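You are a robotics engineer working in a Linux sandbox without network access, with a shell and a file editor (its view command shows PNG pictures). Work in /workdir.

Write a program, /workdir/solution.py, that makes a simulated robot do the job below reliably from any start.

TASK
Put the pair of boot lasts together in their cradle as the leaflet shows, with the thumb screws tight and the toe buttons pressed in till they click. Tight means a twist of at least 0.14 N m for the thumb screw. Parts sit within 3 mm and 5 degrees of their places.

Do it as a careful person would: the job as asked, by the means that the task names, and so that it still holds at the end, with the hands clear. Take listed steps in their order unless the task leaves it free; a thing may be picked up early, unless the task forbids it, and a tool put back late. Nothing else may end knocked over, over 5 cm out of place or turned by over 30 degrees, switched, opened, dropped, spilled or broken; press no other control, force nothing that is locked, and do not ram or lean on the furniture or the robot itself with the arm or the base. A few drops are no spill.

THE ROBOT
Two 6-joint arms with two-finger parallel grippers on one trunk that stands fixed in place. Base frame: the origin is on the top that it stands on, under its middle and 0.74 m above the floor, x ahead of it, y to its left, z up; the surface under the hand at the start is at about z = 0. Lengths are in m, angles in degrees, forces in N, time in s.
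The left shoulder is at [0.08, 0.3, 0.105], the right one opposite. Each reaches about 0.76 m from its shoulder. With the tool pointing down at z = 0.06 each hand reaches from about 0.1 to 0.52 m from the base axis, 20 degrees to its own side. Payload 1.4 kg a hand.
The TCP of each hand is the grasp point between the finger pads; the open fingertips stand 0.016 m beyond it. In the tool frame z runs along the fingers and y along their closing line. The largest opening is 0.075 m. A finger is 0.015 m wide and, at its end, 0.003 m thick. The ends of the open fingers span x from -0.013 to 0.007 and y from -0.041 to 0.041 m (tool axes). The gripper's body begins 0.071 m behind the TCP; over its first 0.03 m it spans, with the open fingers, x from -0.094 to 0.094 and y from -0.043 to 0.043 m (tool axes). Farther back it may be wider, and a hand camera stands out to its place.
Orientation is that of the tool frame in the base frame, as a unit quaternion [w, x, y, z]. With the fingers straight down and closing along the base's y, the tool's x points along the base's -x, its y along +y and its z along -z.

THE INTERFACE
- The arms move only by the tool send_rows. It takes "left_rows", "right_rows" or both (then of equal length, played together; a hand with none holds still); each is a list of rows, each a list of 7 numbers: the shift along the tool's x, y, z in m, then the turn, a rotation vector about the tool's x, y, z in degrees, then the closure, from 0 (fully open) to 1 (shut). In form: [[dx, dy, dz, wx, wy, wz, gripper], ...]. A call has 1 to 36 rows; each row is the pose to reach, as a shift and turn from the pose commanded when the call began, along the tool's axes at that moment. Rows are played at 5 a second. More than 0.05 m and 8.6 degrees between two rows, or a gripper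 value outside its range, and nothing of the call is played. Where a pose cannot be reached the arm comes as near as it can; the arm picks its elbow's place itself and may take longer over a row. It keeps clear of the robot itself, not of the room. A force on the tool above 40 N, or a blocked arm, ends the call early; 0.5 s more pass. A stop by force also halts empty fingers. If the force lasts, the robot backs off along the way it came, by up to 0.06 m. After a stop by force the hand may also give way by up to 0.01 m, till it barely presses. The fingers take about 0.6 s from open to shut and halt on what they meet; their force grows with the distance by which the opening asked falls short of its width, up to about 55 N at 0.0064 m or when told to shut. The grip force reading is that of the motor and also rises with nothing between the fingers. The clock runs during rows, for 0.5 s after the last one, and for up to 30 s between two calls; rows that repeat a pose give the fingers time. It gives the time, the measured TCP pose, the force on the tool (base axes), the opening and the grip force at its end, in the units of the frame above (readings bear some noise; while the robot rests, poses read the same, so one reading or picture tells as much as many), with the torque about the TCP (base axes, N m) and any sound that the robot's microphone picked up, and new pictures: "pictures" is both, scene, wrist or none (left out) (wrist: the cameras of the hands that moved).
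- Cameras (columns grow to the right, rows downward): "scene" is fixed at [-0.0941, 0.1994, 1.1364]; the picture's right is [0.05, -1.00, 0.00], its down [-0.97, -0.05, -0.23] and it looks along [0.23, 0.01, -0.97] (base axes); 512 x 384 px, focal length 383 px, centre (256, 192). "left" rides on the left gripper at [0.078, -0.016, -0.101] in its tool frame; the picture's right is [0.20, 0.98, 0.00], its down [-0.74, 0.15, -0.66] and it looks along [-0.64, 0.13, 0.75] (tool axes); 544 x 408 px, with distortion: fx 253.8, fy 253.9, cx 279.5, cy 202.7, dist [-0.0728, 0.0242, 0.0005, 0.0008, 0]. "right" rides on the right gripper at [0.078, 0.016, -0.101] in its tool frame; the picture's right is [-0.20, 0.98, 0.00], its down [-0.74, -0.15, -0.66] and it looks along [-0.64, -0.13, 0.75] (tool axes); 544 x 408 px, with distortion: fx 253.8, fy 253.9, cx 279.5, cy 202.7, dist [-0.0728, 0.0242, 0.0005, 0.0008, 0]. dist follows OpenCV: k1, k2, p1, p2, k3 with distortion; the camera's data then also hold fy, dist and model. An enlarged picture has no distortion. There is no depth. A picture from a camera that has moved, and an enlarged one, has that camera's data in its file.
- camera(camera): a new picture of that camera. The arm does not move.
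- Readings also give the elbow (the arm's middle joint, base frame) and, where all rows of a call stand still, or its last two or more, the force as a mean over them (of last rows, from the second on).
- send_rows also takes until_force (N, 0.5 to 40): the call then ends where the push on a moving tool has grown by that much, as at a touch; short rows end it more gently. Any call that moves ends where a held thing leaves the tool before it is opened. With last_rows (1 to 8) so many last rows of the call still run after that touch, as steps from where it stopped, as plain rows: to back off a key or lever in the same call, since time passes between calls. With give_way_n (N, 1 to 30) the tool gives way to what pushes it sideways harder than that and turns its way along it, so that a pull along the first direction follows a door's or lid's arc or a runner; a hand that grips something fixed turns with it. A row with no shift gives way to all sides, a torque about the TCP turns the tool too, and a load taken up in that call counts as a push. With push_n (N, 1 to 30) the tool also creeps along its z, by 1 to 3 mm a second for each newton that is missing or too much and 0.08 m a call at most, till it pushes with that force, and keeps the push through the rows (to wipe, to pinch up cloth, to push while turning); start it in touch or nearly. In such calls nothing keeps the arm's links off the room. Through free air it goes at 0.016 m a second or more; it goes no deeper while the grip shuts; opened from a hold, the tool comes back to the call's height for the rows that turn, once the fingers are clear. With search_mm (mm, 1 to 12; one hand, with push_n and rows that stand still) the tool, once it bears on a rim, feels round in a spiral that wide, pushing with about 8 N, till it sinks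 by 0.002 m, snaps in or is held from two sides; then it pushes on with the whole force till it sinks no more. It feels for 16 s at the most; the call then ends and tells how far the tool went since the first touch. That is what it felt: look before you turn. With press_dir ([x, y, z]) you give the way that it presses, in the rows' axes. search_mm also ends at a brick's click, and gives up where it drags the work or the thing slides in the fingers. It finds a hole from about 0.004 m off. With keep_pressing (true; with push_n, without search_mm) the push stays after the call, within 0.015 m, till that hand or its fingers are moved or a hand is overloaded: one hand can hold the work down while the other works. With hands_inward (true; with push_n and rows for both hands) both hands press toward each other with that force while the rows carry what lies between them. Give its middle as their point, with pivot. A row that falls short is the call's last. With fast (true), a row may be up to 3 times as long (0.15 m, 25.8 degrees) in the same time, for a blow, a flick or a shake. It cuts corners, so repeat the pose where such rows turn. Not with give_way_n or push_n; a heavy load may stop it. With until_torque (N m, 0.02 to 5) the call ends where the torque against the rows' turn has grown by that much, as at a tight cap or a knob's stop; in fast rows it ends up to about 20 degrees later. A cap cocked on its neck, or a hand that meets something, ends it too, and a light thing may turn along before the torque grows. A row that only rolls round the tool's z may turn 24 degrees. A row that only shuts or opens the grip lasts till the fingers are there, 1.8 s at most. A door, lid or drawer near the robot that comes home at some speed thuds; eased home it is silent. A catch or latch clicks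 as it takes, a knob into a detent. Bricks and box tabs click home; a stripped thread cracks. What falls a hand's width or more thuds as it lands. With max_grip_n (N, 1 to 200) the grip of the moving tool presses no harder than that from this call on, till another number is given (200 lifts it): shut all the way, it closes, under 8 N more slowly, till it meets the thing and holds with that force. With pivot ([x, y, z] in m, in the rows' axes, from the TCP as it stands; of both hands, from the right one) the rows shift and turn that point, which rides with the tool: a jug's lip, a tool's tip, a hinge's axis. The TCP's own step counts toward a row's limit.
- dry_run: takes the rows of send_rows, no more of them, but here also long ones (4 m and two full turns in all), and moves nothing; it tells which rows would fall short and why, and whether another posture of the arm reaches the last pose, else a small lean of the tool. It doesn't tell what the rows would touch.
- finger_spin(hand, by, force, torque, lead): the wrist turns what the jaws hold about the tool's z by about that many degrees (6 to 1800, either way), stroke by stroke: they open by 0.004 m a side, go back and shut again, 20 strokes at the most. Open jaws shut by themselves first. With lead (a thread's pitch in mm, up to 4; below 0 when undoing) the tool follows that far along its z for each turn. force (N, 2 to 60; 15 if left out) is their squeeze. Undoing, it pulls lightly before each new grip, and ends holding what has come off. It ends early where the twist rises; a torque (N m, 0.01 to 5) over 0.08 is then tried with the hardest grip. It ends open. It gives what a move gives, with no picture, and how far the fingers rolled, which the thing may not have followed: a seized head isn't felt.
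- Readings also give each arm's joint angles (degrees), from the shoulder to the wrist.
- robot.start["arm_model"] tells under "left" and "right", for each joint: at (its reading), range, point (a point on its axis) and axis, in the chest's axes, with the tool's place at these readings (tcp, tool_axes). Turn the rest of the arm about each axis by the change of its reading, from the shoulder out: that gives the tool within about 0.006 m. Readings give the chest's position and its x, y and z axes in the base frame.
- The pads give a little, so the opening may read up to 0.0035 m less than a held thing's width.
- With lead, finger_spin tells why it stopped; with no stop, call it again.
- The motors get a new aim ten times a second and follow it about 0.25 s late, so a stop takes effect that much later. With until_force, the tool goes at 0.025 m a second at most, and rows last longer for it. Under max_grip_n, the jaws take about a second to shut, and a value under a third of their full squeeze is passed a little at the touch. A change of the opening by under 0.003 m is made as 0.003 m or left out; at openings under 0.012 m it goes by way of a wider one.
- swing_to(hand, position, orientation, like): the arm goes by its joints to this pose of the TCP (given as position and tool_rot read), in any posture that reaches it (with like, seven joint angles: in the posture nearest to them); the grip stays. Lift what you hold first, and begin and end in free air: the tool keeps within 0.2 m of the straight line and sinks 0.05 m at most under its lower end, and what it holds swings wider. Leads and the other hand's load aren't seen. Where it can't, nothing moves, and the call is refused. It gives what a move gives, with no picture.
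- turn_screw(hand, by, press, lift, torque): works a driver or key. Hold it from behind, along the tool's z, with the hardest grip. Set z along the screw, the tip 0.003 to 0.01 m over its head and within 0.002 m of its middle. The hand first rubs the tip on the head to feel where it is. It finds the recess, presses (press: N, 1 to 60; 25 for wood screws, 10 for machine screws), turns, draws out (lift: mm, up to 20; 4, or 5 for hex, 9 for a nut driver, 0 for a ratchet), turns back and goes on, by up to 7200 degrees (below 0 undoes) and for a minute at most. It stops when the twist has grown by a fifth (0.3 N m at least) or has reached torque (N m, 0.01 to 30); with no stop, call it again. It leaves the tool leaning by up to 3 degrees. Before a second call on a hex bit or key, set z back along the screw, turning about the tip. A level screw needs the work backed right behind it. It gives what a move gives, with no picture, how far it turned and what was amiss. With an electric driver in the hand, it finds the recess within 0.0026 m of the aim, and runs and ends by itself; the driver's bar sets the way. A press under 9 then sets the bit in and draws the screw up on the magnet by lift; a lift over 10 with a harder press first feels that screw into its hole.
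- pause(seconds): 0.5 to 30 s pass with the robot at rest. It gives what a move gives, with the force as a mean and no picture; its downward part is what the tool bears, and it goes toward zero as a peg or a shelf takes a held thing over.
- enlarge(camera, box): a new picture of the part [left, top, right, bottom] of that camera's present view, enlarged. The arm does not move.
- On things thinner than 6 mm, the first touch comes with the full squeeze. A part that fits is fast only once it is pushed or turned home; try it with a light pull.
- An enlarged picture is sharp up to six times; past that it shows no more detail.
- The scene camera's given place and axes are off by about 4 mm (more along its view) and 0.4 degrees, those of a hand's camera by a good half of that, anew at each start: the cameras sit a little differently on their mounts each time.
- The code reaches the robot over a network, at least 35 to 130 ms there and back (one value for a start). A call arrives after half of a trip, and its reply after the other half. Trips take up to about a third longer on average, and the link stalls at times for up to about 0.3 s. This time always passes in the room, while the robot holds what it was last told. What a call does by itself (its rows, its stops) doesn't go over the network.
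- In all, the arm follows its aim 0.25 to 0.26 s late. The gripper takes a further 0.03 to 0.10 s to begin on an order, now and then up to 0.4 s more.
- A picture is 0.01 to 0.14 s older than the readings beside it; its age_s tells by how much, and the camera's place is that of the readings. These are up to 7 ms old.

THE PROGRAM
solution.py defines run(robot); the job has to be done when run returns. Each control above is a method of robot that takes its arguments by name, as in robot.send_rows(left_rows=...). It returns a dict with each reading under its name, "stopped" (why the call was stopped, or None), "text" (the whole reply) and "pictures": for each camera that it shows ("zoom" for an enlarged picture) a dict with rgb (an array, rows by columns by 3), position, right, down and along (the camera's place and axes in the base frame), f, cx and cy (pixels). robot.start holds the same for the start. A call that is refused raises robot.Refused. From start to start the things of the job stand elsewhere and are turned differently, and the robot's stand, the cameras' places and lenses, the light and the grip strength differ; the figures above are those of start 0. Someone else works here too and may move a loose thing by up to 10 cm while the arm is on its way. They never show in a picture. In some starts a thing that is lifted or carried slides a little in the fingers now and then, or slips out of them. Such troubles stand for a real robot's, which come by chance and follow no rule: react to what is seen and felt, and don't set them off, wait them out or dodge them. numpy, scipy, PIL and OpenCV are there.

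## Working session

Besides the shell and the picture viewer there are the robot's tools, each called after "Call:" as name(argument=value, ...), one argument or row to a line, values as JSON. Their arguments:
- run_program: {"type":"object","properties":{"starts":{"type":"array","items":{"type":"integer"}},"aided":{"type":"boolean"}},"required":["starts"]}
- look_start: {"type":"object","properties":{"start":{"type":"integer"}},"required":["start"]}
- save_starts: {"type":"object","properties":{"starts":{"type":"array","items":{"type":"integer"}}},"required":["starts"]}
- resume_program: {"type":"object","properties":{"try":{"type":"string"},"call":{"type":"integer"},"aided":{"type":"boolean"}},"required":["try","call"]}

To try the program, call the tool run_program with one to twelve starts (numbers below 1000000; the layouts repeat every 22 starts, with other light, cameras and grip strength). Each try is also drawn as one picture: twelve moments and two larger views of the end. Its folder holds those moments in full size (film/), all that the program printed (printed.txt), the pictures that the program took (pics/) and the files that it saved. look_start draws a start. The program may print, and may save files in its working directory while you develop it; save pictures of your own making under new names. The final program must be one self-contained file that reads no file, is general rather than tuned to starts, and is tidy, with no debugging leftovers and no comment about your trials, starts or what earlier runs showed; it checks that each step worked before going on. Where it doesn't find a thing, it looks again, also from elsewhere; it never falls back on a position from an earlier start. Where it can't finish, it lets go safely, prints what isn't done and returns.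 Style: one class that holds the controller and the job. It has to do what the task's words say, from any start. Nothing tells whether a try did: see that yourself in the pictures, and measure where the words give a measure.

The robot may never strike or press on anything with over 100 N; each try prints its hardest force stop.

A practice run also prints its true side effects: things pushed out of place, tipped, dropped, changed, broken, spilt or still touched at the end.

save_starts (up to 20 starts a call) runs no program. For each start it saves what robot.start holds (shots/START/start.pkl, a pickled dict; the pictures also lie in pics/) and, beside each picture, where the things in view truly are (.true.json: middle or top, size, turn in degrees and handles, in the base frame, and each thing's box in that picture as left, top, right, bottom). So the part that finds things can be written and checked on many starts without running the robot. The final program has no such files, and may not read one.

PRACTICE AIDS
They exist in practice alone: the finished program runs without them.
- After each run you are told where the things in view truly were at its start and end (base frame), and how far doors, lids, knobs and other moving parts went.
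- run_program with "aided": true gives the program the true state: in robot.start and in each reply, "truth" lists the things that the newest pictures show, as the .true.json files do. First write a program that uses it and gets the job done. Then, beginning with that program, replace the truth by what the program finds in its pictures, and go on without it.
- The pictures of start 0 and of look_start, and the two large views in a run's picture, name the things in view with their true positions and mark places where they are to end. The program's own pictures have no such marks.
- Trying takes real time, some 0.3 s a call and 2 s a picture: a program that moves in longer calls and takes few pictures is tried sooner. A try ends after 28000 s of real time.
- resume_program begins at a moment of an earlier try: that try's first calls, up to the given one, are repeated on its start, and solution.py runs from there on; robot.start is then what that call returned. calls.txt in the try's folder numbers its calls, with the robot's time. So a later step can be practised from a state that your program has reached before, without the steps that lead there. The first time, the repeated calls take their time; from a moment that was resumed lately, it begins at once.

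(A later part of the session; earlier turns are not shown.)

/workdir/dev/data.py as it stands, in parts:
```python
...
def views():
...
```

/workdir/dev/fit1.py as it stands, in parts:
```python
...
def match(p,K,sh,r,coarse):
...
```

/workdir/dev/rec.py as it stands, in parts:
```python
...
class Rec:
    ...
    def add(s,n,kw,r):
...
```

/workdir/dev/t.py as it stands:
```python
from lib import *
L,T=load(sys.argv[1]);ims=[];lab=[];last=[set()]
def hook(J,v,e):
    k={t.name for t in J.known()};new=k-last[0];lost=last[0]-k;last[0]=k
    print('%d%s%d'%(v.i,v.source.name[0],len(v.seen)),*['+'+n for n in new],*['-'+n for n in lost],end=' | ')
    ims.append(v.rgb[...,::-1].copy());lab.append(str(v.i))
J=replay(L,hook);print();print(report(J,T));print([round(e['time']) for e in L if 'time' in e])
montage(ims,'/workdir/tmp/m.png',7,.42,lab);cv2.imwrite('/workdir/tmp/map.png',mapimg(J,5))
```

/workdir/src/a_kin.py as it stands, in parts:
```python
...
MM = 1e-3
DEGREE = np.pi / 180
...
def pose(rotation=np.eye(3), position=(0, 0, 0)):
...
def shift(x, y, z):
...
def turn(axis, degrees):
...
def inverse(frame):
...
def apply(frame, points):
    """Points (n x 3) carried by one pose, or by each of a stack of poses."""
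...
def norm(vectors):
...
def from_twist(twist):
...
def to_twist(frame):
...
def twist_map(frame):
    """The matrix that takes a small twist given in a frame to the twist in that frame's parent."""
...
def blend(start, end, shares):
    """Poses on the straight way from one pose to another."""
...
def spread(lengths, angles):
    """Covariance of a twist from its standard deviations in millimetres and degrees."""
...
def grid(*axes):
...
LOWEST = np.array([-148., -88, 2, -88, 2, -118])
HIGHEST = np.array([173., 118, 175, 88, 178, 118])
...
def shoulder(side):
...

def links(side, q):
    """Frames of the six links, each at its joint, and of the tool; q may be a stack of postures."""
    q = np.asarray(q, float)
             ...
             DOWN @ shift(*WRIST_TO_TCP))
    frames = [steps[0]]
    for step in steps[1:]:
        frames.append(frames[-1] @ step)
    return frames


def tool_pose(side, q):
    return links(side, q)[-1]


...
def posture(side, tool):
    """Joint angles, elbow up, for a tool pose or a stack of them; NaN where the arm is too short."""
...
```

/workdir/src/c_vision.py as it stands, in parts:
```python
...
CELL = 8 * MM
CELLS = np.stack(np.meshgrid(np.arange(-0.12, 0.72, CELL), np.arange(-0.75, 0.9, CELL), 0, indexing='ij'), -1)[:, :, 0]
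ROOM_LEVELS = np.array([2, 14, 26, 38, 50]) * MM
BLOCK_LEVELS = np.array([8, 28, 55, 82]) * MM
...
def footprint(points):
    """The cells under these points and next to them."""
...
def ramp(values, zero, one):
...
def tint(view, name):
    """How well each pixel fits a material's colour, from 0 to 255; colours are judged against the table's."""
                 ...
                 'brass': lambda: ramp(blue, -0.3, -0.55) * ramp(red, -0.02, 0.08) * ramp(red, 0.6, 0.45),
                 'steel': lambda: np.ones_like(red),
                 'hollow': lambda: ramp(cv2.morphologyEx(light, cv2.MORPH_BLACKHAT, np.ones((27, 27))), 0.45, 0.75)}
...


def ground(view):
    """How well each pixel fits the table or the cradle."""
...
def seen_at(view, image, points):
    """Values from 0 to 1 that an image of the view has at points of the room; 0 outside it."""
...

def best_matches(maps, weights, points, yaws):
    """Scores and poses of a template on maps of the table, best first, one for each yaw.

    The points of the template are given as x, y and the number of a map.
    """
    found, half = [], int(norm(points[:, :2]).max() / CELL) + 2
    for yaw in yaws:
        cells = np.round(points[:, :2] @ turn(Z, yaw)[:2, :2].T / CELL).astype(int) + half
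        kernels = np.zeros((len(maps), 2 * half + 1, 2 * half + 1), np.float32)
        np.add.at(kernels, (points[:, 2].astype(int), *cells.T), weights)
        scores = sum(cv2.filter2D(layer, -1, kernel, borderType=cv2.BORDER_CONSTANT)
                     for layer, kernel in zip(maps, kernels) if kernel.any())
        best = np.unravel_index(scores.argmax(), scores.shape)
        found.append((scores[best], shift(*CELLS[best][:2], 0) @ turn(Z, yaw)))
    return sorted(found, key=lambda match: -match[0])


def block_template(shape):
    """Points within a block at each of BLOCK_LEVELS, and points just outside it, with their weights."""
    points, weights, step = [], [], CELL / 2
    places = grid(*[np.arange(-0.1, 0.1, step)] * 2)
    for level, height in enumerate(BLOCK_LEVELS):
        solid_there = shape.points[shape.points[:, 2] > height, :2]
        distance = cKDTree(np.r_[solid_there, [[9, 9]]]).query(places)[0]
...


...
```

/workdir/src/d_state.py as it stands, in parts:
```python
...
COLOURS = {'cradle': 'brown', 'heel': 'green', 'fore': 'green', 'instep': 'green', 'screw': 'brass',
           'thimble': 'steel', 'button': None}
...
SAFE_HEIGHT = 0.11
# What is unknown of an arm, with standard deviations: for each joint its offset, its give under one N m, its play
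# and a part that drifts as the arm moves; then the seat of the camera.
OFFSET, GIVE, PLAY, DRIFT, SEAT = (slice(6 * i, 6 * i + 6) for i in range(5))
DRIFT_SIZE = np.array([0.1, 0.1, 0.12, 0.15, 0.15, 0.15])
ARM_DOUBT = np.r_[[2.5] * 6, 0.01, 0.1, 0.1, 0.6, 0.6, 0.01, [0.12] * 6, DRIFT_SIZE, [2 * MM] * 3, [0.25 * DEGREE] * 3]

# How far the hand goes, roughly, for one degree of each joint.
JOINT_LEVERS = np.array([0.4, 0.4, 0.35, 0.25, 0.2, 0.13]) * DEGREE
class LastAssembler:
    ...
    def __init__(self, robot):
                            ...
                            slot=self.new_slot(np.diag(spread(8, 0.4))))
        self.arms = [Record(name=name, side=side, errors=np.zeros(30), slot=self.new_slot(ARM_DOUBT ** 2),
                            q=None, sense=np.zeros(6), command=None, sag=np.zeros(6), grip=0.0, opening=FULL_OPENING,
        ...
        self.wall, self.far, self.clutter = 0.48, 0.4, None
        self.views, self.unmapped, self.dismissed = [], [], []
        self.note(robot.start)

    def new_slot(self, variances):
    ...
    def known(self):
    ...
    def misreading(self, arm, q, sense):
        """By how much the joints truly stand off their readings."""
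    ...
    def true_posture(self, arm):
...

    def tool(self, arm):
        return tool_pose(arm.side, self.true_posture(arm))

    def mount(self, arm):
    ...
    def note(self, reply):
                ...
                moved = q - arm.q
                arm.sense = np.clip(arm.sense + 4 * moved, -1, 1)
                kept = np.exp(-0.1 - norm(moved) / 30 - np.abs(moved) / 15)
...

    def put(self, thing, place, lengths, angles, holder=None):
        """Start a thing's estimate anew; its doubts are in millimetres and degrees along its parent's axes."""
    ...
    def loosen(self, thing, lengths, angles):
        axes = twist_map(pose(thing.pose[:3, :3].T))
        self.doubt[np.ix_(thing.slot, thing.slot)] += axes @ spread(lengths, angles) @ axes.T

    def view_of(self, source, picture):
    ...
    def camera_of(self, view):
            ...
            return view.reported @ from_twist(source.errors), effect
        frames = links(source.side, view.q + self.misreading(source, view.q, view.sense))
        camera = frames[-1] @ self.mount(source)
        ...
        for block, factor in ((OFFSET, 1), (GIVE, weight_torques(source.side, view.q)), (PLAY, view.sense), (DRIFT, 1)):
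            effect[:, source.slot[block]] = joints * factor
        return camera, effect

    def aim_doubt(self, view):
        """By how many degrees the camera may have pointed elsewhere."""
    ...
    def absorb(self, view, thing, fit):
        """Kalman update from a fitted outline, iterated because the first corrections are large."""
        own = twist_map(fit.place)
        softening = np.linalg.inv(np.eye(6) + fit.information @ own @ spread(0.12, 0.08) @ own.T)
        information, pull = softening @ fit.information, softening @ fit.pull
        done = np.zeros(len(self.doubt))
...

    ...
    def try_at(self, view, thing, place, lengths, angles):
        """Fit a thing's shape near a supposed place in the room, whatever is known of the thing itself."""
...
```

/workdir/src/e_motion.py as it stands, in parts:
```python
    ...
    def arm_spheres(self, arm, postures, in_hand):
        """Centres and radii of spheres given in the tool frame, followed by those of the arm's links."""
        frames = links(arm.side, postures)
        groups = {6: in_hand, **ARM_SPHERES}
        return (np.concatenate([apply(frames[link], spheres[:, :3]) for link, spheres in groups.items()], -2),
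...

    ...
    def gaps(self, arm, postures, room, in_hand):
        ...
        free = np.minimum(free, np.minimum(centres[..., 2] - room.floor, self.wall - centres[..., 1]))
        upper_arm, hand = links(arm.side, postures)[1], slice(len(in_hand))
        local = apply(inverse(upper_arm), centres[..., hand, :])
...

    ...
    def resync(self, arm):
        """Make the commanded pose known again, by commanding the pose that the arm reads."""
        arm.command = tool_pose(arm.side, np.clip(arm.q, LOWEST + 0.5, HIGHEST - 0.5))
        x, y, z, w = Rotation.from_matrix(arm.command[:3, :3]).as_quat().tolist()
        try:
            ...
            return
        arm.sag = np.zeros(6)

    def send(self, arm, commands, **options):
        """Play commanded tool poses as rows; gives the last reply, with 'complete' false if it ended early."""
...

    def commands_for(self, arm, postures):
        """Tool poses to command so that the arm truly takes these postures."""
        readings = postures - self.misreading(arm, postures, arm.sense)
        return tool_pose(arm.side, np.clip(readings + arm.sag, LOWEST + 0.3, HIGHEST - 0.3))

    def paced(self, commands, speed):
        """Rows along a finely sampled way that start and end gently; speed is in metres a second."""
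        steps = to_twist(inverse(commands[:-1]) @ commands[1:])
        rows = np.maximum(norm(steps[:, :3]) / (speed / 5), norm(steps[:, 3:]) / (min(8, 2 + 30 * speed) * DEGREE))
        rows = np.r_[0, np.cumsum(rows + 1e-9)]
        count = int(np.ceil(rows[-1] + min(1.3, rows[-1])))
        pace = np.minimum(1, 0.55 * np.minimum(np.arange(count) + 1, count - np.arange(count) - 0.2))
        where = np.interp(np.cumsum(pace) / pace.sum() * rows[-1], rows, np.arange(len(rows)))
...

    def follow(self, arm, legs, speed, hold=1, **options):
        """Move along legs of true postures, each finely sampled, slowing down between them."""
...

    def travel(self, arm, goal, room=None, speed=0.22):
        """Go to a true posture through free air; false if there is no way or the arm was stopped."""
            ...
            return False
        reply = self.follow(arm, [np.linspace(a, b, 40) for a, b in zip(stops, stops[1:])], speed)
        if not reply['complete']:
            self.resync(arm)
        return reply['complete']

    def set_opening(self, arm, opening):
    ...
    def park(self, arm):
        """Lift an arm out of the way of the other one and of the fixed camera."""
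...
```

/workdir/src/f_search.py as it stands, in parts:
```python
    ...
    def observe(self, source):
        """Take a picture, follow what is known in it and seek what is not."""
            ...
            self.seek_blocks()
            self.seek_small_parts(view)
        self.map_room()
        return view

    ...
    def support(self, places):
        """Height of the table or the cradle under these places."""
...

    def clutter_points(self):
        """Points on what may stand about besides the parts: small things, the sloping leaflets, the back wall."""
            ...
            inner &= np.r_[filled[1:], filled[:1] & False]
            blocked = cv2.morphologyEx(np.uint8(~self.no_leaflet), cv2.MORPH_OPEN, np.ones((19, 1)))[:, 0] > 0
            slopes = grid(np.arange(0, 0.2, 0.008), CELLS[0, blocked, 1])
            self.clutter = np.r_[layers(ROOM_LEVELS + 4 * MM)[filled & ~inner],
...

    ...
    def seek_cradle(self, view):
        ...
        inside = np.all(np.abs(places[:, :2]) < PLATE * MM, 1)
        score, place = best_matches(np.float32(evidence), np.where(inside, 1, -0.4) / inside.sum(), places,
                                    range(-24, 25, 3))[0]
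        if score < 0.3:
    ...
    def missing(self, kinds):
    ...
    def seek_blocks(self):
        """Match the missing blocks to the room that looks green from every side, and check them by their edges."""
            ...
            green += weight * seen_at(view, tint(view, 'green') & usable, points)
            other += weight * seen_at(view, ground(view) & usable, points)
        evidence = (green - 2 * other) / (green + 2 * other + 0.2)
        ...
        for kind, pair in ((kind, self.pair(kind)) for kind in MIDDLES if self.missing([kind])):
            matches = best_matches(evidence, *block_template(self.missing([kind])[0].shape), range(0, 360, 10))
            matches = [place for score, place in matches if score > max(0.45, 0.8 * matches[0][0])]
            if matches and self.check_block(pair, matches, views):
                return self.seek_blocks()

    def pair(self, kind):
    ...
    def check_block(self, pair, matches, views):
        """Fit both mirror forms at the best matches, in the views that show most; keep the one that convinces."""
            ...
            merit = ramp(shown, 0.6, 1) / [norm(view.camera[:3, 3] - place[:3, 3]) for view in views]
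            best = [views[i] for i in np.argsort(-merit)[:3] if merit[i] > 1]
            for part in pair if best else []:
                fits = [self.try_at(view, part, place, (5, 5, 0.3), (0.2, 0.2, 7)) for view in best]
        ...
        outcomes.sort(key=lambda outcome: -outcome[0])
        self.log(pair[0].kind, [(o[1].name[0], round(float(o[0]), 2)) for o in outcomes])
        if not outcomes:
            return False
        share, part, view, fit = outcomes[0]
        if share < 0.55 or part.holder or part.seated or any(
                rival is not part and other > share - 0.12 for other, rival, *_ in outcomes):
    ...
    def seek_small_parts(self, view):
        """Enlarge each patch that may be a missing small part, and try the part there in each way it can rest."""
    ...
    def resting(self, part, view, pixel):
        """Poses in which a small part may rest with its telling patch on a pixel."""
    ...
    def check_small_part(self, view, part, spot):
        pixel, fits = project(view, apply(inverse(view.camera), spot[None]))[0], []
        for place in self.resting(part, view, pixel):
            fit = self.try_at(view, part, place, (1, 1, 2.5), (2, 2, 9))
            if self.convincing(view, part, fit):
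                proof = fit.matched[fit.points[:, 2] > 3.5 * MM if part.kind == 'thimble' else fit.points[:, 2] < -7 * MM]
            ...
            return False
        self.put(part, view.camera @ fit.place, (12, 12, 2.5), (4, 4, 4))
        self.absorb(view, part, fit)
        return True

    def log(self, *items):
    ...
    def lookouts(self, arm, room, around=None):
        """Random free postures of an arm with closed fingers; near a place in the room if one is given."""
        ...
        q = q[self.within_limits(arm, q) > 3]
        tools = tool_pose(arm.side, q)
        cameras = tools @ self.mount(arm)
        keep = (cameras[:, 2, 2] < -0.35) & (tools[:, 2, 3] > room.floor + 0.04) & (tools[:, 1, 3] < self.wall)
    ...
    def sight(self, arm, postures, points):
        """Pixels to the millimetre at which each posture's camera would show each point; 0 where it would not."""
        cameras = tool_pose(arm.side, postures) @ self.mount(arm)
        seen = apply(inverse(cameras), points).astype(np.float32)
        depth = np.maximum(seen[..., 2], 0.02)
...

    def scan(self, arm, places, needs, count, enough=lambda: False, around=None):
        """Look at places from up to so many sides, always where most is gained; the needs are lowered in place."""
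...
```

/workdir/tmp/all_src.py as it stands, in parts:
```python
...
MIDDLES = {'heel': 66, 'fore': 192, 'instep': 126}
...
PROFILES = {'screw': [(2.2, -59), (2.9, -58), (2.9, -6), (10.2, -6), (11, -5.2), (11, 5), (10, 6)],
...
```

```bash
cd /workdir; python3 - <<'E'
def edit(p,*pairs):
    s=open(p).read()
    for a,b in pairs:
        assert s.count(a)==1,(p,s.count(a),a)
        s=s.replace(a,b)
    open(p,'w').write(s)
def between(p,a,b,new):
    s=open(p).read();i=s.index(a);j=s.index(b,i) if b else len(s);open(p,'w').write(s[:i]+new+s[j:])
import inspect
open('dev/ed.py','w').write('''def edit(p,*pairs):
    p='/workdir/src/'+p if '/' not in p else p
    s=open(p).read()
    for a,b in pairs:
        assert s.count(a)==1,(p,s.count(a),a)
        s=s.replace(a,b)
    open(p,'w').write(s)
def between(p,a,b,new):
    p='/workdir/src/'+p if '/' not in p else p
    s=open(p).read();i=s.index(a);j=s.index(b,i) if b else len(s);open(p,'w').write(s[:i]+new+s[j:])
def append(p,new):
    open('/workdir/src/'+p,'a').write(new)
''')
edit('src/a_kin.py',
('def links(side, q):','def links(side, q, foot=np.eye(4)):'),
('    frames = [steps[0]]\n','    frames = [foot @ steps[0]]\n'),
('''def tool_pose(side, q):
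    return links(side, q)[-1]''','''def tool_pose(side, q, foot=np.eye(4)):
    return links(side, q, foot)[-1]'''))
edit('src/d_state.py',
('''# and a part that drifts as the arm moves; then the seat of the camera.
OFFSET, GIVE, PLAY, DRIFT, SEAT = (slice(6 * i, 6 * i + 6) for i in range(5))''','''# and a part that drifts as the arm moves; then the twists by which its foot and its camera's seat are off.
OFFSET, GIVE, PLAY, DRIFT, FOOT, SEAT = (slice(6 * i, 6 * i + 6) for i in range(6))'''),
('DRIFT_SIZE = np.array([0.1, 0.1, 0.12, 0.15, 0.15, 0.15])','DRIFT_SIZE = np.array([0.12, 0.06, 0.07, 0.1, 0.12, 0.12])'),
('''ARM_DOUBT = np.r_[[2.5] * 6, 0.01, 0.1, 0.1, 0.6, 0.6, 0.01, [0.12] * 6, DRIFT_SIZE, [2 * MM] * 3, [0.25 * DEGREE] * 3]
''','''ARM_DOUBT = np.r_[1, 1, 1, 2.5, 2.5, 3, 0.01, 0.1, 0.1, 0.6, 0.6, 0.01, [0.08] * 6, DRIFT_SIZE,
                  np.sqrt(np.diag(spread((1, 1, 2.5), (0.4, 0.6, 0.01)))), np.sqrt(np.diag(spread(2, 0.25)))]
USUAL_ERRORS = np.where(np.arange(36) == PLAY.start, -0.12, 0)

# By how many degrees a joint's command has to lead before the joint slips.
STICKING = 0.3
'''),
('errors=np.zeros(30)','errors=USUAL_ERRORS.copy()'),
('''    def tool(self, arm):
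        return tool_pose(arm.side, self.true_posture(arm))
''','''    def foot(self, arm):
        return shift(*shoulder(arm.side)) @ from_twist(arm.errors[FOOT]) @ shift(*-shoulder(arm.side))

    def tool(self, arm, postures=None):
        """Where the tool truly is, now or in the given true postures."""
        return tool_pose(arm.side, self.true_posture(arm) if postures is None else postures, self.foot(arm))

    def postures(self, arm, tools):
        return posture(arm.side, inverse(self.foot(arm)) @ tools)
'''),
('view.q + self.misreading(source, view.q, view.sense))','view.q + self.misreading(source, view.q, view.sense), self.foot(source))'),
('''            effect[:, source.slot[block]] = joints * factor
''','''            effect[:, source.slot[block]] = joints * factor
        effect[:, source.slot[FOOT]] = twist_map(inverse(camera) @ self.foot(source) @ shift(*shoulder(source.side)))
'''),
('arm.sense = np.clip(arm.sense + 4 * moved, -1, 1)','arm.sense = np.clip(arm.sense + 5 * moved, -1, 1)'),
('''        axes = twist_map(pose(thing.pose[:3, :3].T))
''','''        axes = twist_map(pose(thing.pose[:3, :3].T))
        axes[5] *= 0.001 if thing.kind in PROFILES else 1
'''),
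('''        softening = np.linalg.inv(np.eye(6) + fit.information @ own @ spread(0.12, 0.08) @ own.T)
''','''        pixel = norm(fit.place[:3, 3]) / view.focal
        blur = 0.3 * pixel / np.sqrt(np.var(fit.points, 0).sum())
        flaws = own @ spread(0.1 + 0.1 * pixel / MM, 0.06 + blur / DEGREE * np.array(
            [1, 1, 1e3 if thing.kind in PROFILES else 0.5])) @ own.T
        flaws[:3, :3] += np.outer(fit.place[:3, 3], fit.place[:3, 3]) * (blur * (0.3 if thing.kind == 'cradle' else 1)) ** 2
        softening = np.linalg.inv(np.eye(6) + fit.information @ flaws)
'''),
("        self.views, self.unmapped, self.dismissed = [], [], []\n","        self.views, self.unmapped, self.dismissed = [], [], []\n        self.unsearched = np.ones(len(PLACES))\n"))
edit('src/e_motion.py',
('        frames = links(arm.side, postures)\n','        frames = links(arm.side, postures, self.foot(arm))\n'),
('links(arm.side, postures)[1], slice','links(arm.side, postures, self.foot(arm))[1], slice'),
('np.clip(arm.q, LOWEST + 0.5, HIGHEST - 0.5))','np.clip(arm.q + arm.sag, LOWEST + 0.5, HIGHEST - 0.5))'),
('''            return
        arm.sag = np.zeros(6)
''','''            self.log('resync refused')
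'''))
between('src/e_motion.py','    def commands_for','    def paced','''    def commands_for(self, arm, postures):
        """Tool poses to command so that the arm truly passes through these postures, and the last readings due."""
        lead, sense, leads, senses = np.zeros(6), arm.sense, [], []
        for step in np.diff(postures, axis=0, prepend=self.true_posture(arm)[None]):
            lead, sense = np.clip(lead + 6 * step, -1, 1), np.clip(sense + 5 * step, -1, 1)
            leads.append(lead)
            senses.append(sense)
        readings = postures - self.misreading(arm, postures, np.array(senses))
        aims = np.clip(readings + arm.sag + STICKING * np.array(leads), LOWEST + 0.3, HIGHEST - 0.3)
        return tool_pose(arm.side, aims), readings[-1]

''')
between('src/e_motion.py','    def follow','    def travel','''    def follow(self, arm, legs, speed, learn=1.0, **options):
        """Move along legs of finely sampled true postures, and learn that share of the arm's sag at the end."""
        commands, due = self.commands_for(arm, np.concatenate(legs))
        rows, last = [], arm.command
        for leg in np.split(commands, np.cumsum([len(leg) for leg in legs[:-1]], dtype=int)):
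            miss = to_twist(inverse(leg[0]) @ last)
            rows.append(self.paced(leg @ from_twist(np.outer(np.linspace(1, 0, len(leg)), miss)), speed))
            last = rows[-1][-1]
        reply = self.send(arm, np.concatenate(rows + [last[None]]), **options)
        if reply['complete']:
            arm.sag = np.clip(arm.sag + learn * (due - arm.q), -6, 6)
        else:
            self.resync(arm)
        return reply

    def steer(self, arm, goals, speed=0.05, learn=0.6, **options):
        """Move the tool straight through one or more poses; false if they are out of reach or the arm is stopped."""
        tools = np.r_[self.tool(arm)[None], np.reshape(goals, (-1, 4, 4))]
        legs = [self.postures(arm, blend(a, b, np.linspace(0, 1, 12))) for a, b in zip(tools, tools[1:])]
        if np.isnan(legs).any():
            return False
        return self.follow(arm, legs, speed, learn, **options)['complete']

''')
edit('src/e_motion.py',('''        reply = self.follow(arm, [np.linspace(a, b, 40) for a, b in zip(stops, stops[1:])], speed)
        if not reply['complete']:
            self.resync(arm)
        return reply['complete']
''','''        return self.follow(arm, [np.linspace(a, b, 40) for a, b in zip(stops, stops[1:])], speed, 0.85)['complete']
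'''))
between('src/c_vision.py','def best_matches','def block_template','''def best_matches(maps, weights, points, yaws):
    """Match a template, given by points with x, y and the number of a map, to maps of the table.

    Yields the places where it matches, best first; for each a list of scores and poses over the yaws, best first.
    """
    scores, half = [], int(norm(points[:, :2]).max() / CELL) + 2
    for yaw in yaws:
        cells = np.round(points[:, :2] @ turn(Z, yaw)[:2, :2].T / CELL).astype(int) + half
        kernels = np.zeros((len(maps), 2 * half + 1, 2 * half + 1), np.float32)
        np.add.at(kernels, (points[:, 2].astype(int), *cells.T), weights)
        scores.append(sum(cv2.filter2D(layer, -1, kernel, borderType=cv2.BORDER_CONSTANT)
                          for layer, kernel in zip(maps, kernels) if kernel.any()))
    scores, cells = np.reshape(scores, (len(yaws), -1)), CELLS.reshape(-1, 3)
    for _ in range(4):
        distances = norm(cells - cells[scores.max(0).argmax()])
        near = np.flatnonzero(distances < 0.04)
        best = near[scores[:, near].argmax(1)]
        yield sorted([(row[i], shift(*cells[i]) @ turn(Z, yaw)) for row, i, yaw in zip(scores, best, yaws)],
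                     key=lambda match: -match[0])
        scores[:, distances < 0.07] = -1


''')
edit('src/c_vision.py',("ROOM_LEVELS = np","PLACES = CELLS[6:-10:3, ::3].reshape(-1, 3)\nROOM_LEVELS = np"))
edit('src/f_search.py',
('''        score, place = best_matches(np.float32(evidence), np.where(inside, 1, -0.4) / inside.sum(), places,
                                    range(-24, 25, 3))[0]''','''        score, place = next(best_matches(np.float32(evidence), np.where(inside, 1, -0.4) / inside.sum(), places,
                                         range(-24, 25, 3)))[0]'''),
("other += weight * seen_at(view, ground(view) & usable, points)","other += weight * seen_at(view, (ground(view) | tint(view, 'pale')) & usable, points)"),
('''            matches = best_matches(evidence, *block_template(self.missing([kind])[0].shape), range(0, 360, 10))
            matches = [place for score, place in matches if score > max(0.45, 0.8 * matches[0][0])]
            if matches and self.check_block(pair, matches, views):
                return self.seek_blocks()
''','''            for matches in best_matches(evidence, *block_template(self.missing([kind])[0].shape), range(0, 360, 10)):
                matches = [place for score, place in matches if score > max(0.4, 0.75 * matches[0][0])]
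                if matches and self.check_block(pair, matches, views):
                    return self.seek_blocks()
'''),
('''            best = [views[i] for i in np.argsort(-merit)[:3] if merit[i] > 1]
            for part in pair if best else []:''','''            best = [views[i] for i in np.argsort(-merit)[:2] if merit[i] > max(1, 0.6 * merit.max())]
            for part in pair if any(view is late for view in best for late in views[-2:]) else []:'''),
("        self.log(pair[0].kind, [(o[1].name[0], round(float(o[0]), 2)) for o in outcomes])\n        if not outcomes:\n            return False\n","        if not outcomes:\n            return False\n        self.log(pair[0].kind, [(o[1].name[0], round(float(o[0]), 2)) for o in outcomes])\n"),
('''            self.seek_small_parts(view)
''','''            self.seek_small_parts(view)
            self.tick_off(view)
'''),
("        self.put(part, view.camera @ fit.place, (12, 12, 2.5), (4, 4, 4))\n        self.absorb(view, part, fit)\n",'''        place = places[[other is fit for other in tried].index(True)]
        even = np.ptp(self.support(apply(place, part.shape.sparse) * 1.0)) == 0 and place[2, 3] < 0.055
        self.put(part, place, (15, 15, 0.5 if even else 3), (1.5, 1.5, 30) if even and place[2, 2] > 0.9 else (6, 6, 30))
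        self.absorb(view, part, fit)
'''),
('''        for place in self.resting(part, view, pixel):
            fit = self.try_at(view, part, place, (1, 1, 2.5), (2, 2, 9))
''','''        places = list(self.resting(part, view, pixel))
        tried = [self.try_at(view, part, place, (1, 1, 2.5), (2, 2, 9)) for place in places]
        for fit in tried:
'''),
("        tools = tool_pose(arm.side, q)\n","        tools = self.tool(arm, q)\n"),
('''        cameras = tool_pose(arm.side, postures) @ self.mount(arm)
        seen =''','''        cameras = self.tool(arm, postures) @ self.mount(arm)
        seen ='''))
edit('src/c_vision.py',("                 'steel': lambda","                 'pale': lambda: ramp(blue, -0.02, 0.04) * ramp(light, -0.5, -0.3),\n                 'steel': lambda"))
between('src/f_search.py','    def scan(',None,'''    def tick_off(self, view):
        """Places need less searching once a picture has shown them, above all if it showed them bare."""
        shown = ramp(self.sight(view.source, self.true_posture(view.source)[None], PLACES)[0], 0.25, 0.7)
        bare = seen_at(view, cv2.erode(ground(view) & view.open, np.ones((9, 9))), PLACES)
        self.unsearched *= 1 - shown * (0.4 + 0.55 * bare) * (self.aim_doubt(view) < 1.5)

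    def scan(self, arm, places, needs, count, enough=lambda: False, around=None):
        """Look at places from up to so many sides, each time from where most of the present needs are met."""
        used = []
        while len(used) < count and not enough():
            self.set_opening(arm, 0.0)
            room = self.room(arm, floor=SAFE_HEIGHT if self.missing(MIDDLES) else 0.05)
            postures, weights = self.lookouts(arm, room, around), needs()
            wanted = np.flatnonzero(weights > 0.3 * np.quantile(weights, 0.97) * self.random.random(len(weights)))
            if len(wanted) == 0 or len(postures) == 0:
                return
            wanted = self.random.permutation(wanted)[:500]
            gains = ramp(self.sight(arm, postures, places[wanted]), 0.25, 0.75) @ weights[wanted]
            cameras = self.tool(arm, postures) @ self.mount(arm)
            for camera in used:
                gains *= ramp(norm(cameras[:, :3, 3] - camera[:3, 3]) + 0.2 * norm(cameras[:, :3, 2] - camera[:3, 2]),
                              0.04, 0.2)
            order = np.argsort(-gains / (1.5 + np.abs(postures - arm.q) @ JOINT_LEVERS))[:4]
            if gains[order[0]] < 0.03 * weights[wanted].sum() or not any(
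                    self.travel(arm, postures[i], room) for i in order):
                return
            used.append(self.observe(arm).camera)

    def employ(self, arm):
        """Get an arm ready to work: the other one is parked, and this one has seen enough to know how it stands."""
        self.park(self.arms[arm is self.arms[0]])
        marks = np.concatenate([apply(thing.pose, thing.shape.sparse[::4]) for thing in self.known()
                                if thing.holder is None])
        self.scan(arm, marks, lambda: np.ones(len(marks)), 5, lambda: arm.sightings >= 2)

    def find_cradle(self):
        self.observe(self.scene)
        ahead = (np.abs(PLACES[:, :2] - [0.3, 0]) < [0.15, 0.5]).all(1)
        for arm in self.arms:
            self.scan(arm, PLACES, lambda: 1.0 * ahead, 8, lambda: self.cradle.pose is not None)
            self.park(arm)
        return self.cradle.pose is not None

    def search(self, likely, rounds=3):
        """Search the table for the missing parts with either arm; likely weighs the places."""
        def needs():
            taken = footprint(np.concatenate([apply(thing.pose, thing.shape.points) for thing in self.known()
                                              if thing.kind in MIDDLES] + [CELLS[0, :1]]))
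            taken[CELLS[:, 0, 0] > self.far + 0.02] |= self.leaflet_columns() & self.no_leaflet.any()
            return self.unsearched * likely * ~taken[6:-10:3, ::3].ravel() * (PLACES[:, 1] < self.wall + 0.06)

        for _ in range(rounds):
            for arm in sorted(self.arms, key=lambda arm: -arm.side * (likely @ PLACES[:, 1])):
                if not self.missing(COLOURS):
                    return True
                self.employ(arm)
                self.scan(arm, PLACES, needs, 10, lambda: not self.missing(COLOURS))
            self.unsearched = np.sqrt(self.unsearched) + 0.1
            likely = likely + 0.05
        return not self.missing(COLOURS)
''')
edit('src/f_search.py',('''            blocked = cv2.morphologyEx(np.uint8(~self.no_leaflet), cv2.MORPH_OPEN, np.ones((19, 1)))[:, 0] > 0
            slopes = grid(np.arange(0, 0.2, 0.008), CELLS[0, blocked, 1])''','''            slopes = grid(np.arange(0, 0.2, 0.008), CELLS[0, self.leaflet_columns(), 1])'''),
('    def clutter_points(self):','''    def leaflet_columns(self):
        return cv2.morphologyEx(np.uint8(~self.no_leaflet), cv2.MORPH_OPEN, np.ones((19, 1)))[:, 0] > 0

    def clutter_points(self):'''))
E
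export OMP_NUM_THREADS=1 OPENBLAS_NUM_THREADS=1; cd dev; sed -i 's/^J=replay(L,hook)/J=replay(L,hook,end=int(sys.argv[2]) if len(sys.argv)>2 else None)/; s/;print(\[round(e\[.time.\]) for e in L if .time. in e\])//' t.py; time python3 t.py 013_start11 84;  python3 t.py 012_start16
```

```text
5s0 +cradle | 7l1 +right button +left button +left thimble | 12l3 | 15l3 +left fore | 17l1 | 20l2 +left screw | 24l5 | 26l2 | 28l2 +right thimble | 31l2 | 33l2 | 35l3 +left heel | 37l5 | 40r6 +right heel | 42r4 | 44r5 | 46r3 | 49r0 | 52r4 | 54r0 | 56r4 | 58r2 +right instep | 60r3 +left instep | 62r4 | 64r6 | 68l5 | 70l4 | 72l1 | 74l4 | 76l1 | 78l4 | 80l3 +right screw | 
cradle [341. 280.   0.] sd [1.  1.1] wall 0.702; lf [6 0 0] -0.3; lh [ 5 -1  0] -0.3; li [ 5 -2  0] -0.3; rf MISSING; rh [7 2 0] -0.3; ri [8 2 0] -0.7; ls [4 2 1] tilt 81/81; rs [ 6  3 -5] tilt 73/81; lt [7 0 0] tilt 1/0; rt [8 2 0] tilt 0/0; lb [5 0 0] tilt 97/90; rb [ 7  1 -1] tilt 87/90
5s0 +cradle | 7l0 | 9l1 +left fore +left heel | 11l3 | 13l3 +right heel | 15l2 | 17l2 | 19l2 | 21l0 | 23l0 | 25l0 +left button | 27l3 | 29l1 +left thimble | 32l2 | 35l2 +left screw +left instep | 38l3 | 41l2 | 45r0 | 47r0 | 49r1 | 51r5 | 
cradle [325. 385.  -0.] sd [1.3 1.6] wall 0.790; lf [-8  3  0] 1.1; lh [-7  5  0] 0.6; li [-7  5  0] 0.5; rf MISSING; rh [-13   6   0] 0.9; ri MISSING; ls [-9  5 -3] tilt 81/81; right screw MISSING; lt [-5  3  0] tilt 1/0; right thimble MISSING; lb [-6  2 -1] tilt 88/90; right button MISSING
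real	0m39.321s
user	0m38.029s
sys	0m1.207s
```

```bash
cd /workdir; ls; wc -l src/*.py dev/*.py; cat dev/mk.sh
```

```text
__pycache__
dev
kin_test.py
pics
runs
shots
solution.py
src
start0
tmp
tools_montage.py
   176 src/a_kin.py
   245 src/b_shapes.py
   281 src/c_vision.py
   222 src/d_state.py
   177 src/e_motion.py
   377 src/f_search.py
    47 dev/base.py
    19 dev/cal1.py
    38 dev/cal2.py
    44 dev/cal3.py
    20 dev/data.py
    12 dev/e1.py
    21 dev/e2.py
    29 dev/e3.py
    25 dev/e4.py
    38 dev/e5.py
    15 dev/e6.py
    12 dev/ed.py
    76 dev/fit1.py
    54 dev/kin.py
    12 dev/lay.py
    73 dev/lib.py
    26 dev/mock.py
    26 dev/rec.py
   100 dev/shapes.py
    13 dev/show.py
     8 dev/t.py
    26 dev/t2.py
    31 dev/t3.py
    23 dev/t4.py
     3 dev/tm.py
    88 dev/vis0.py
    30 dev/x1.py
    18 dev/x2.py
  2405 total
#!/bin/bash
cd /workdir; cat src/[a-w]_*.py dev/rec.py dev/$1 > solution.py; python3 -m py_compile solution.py
```

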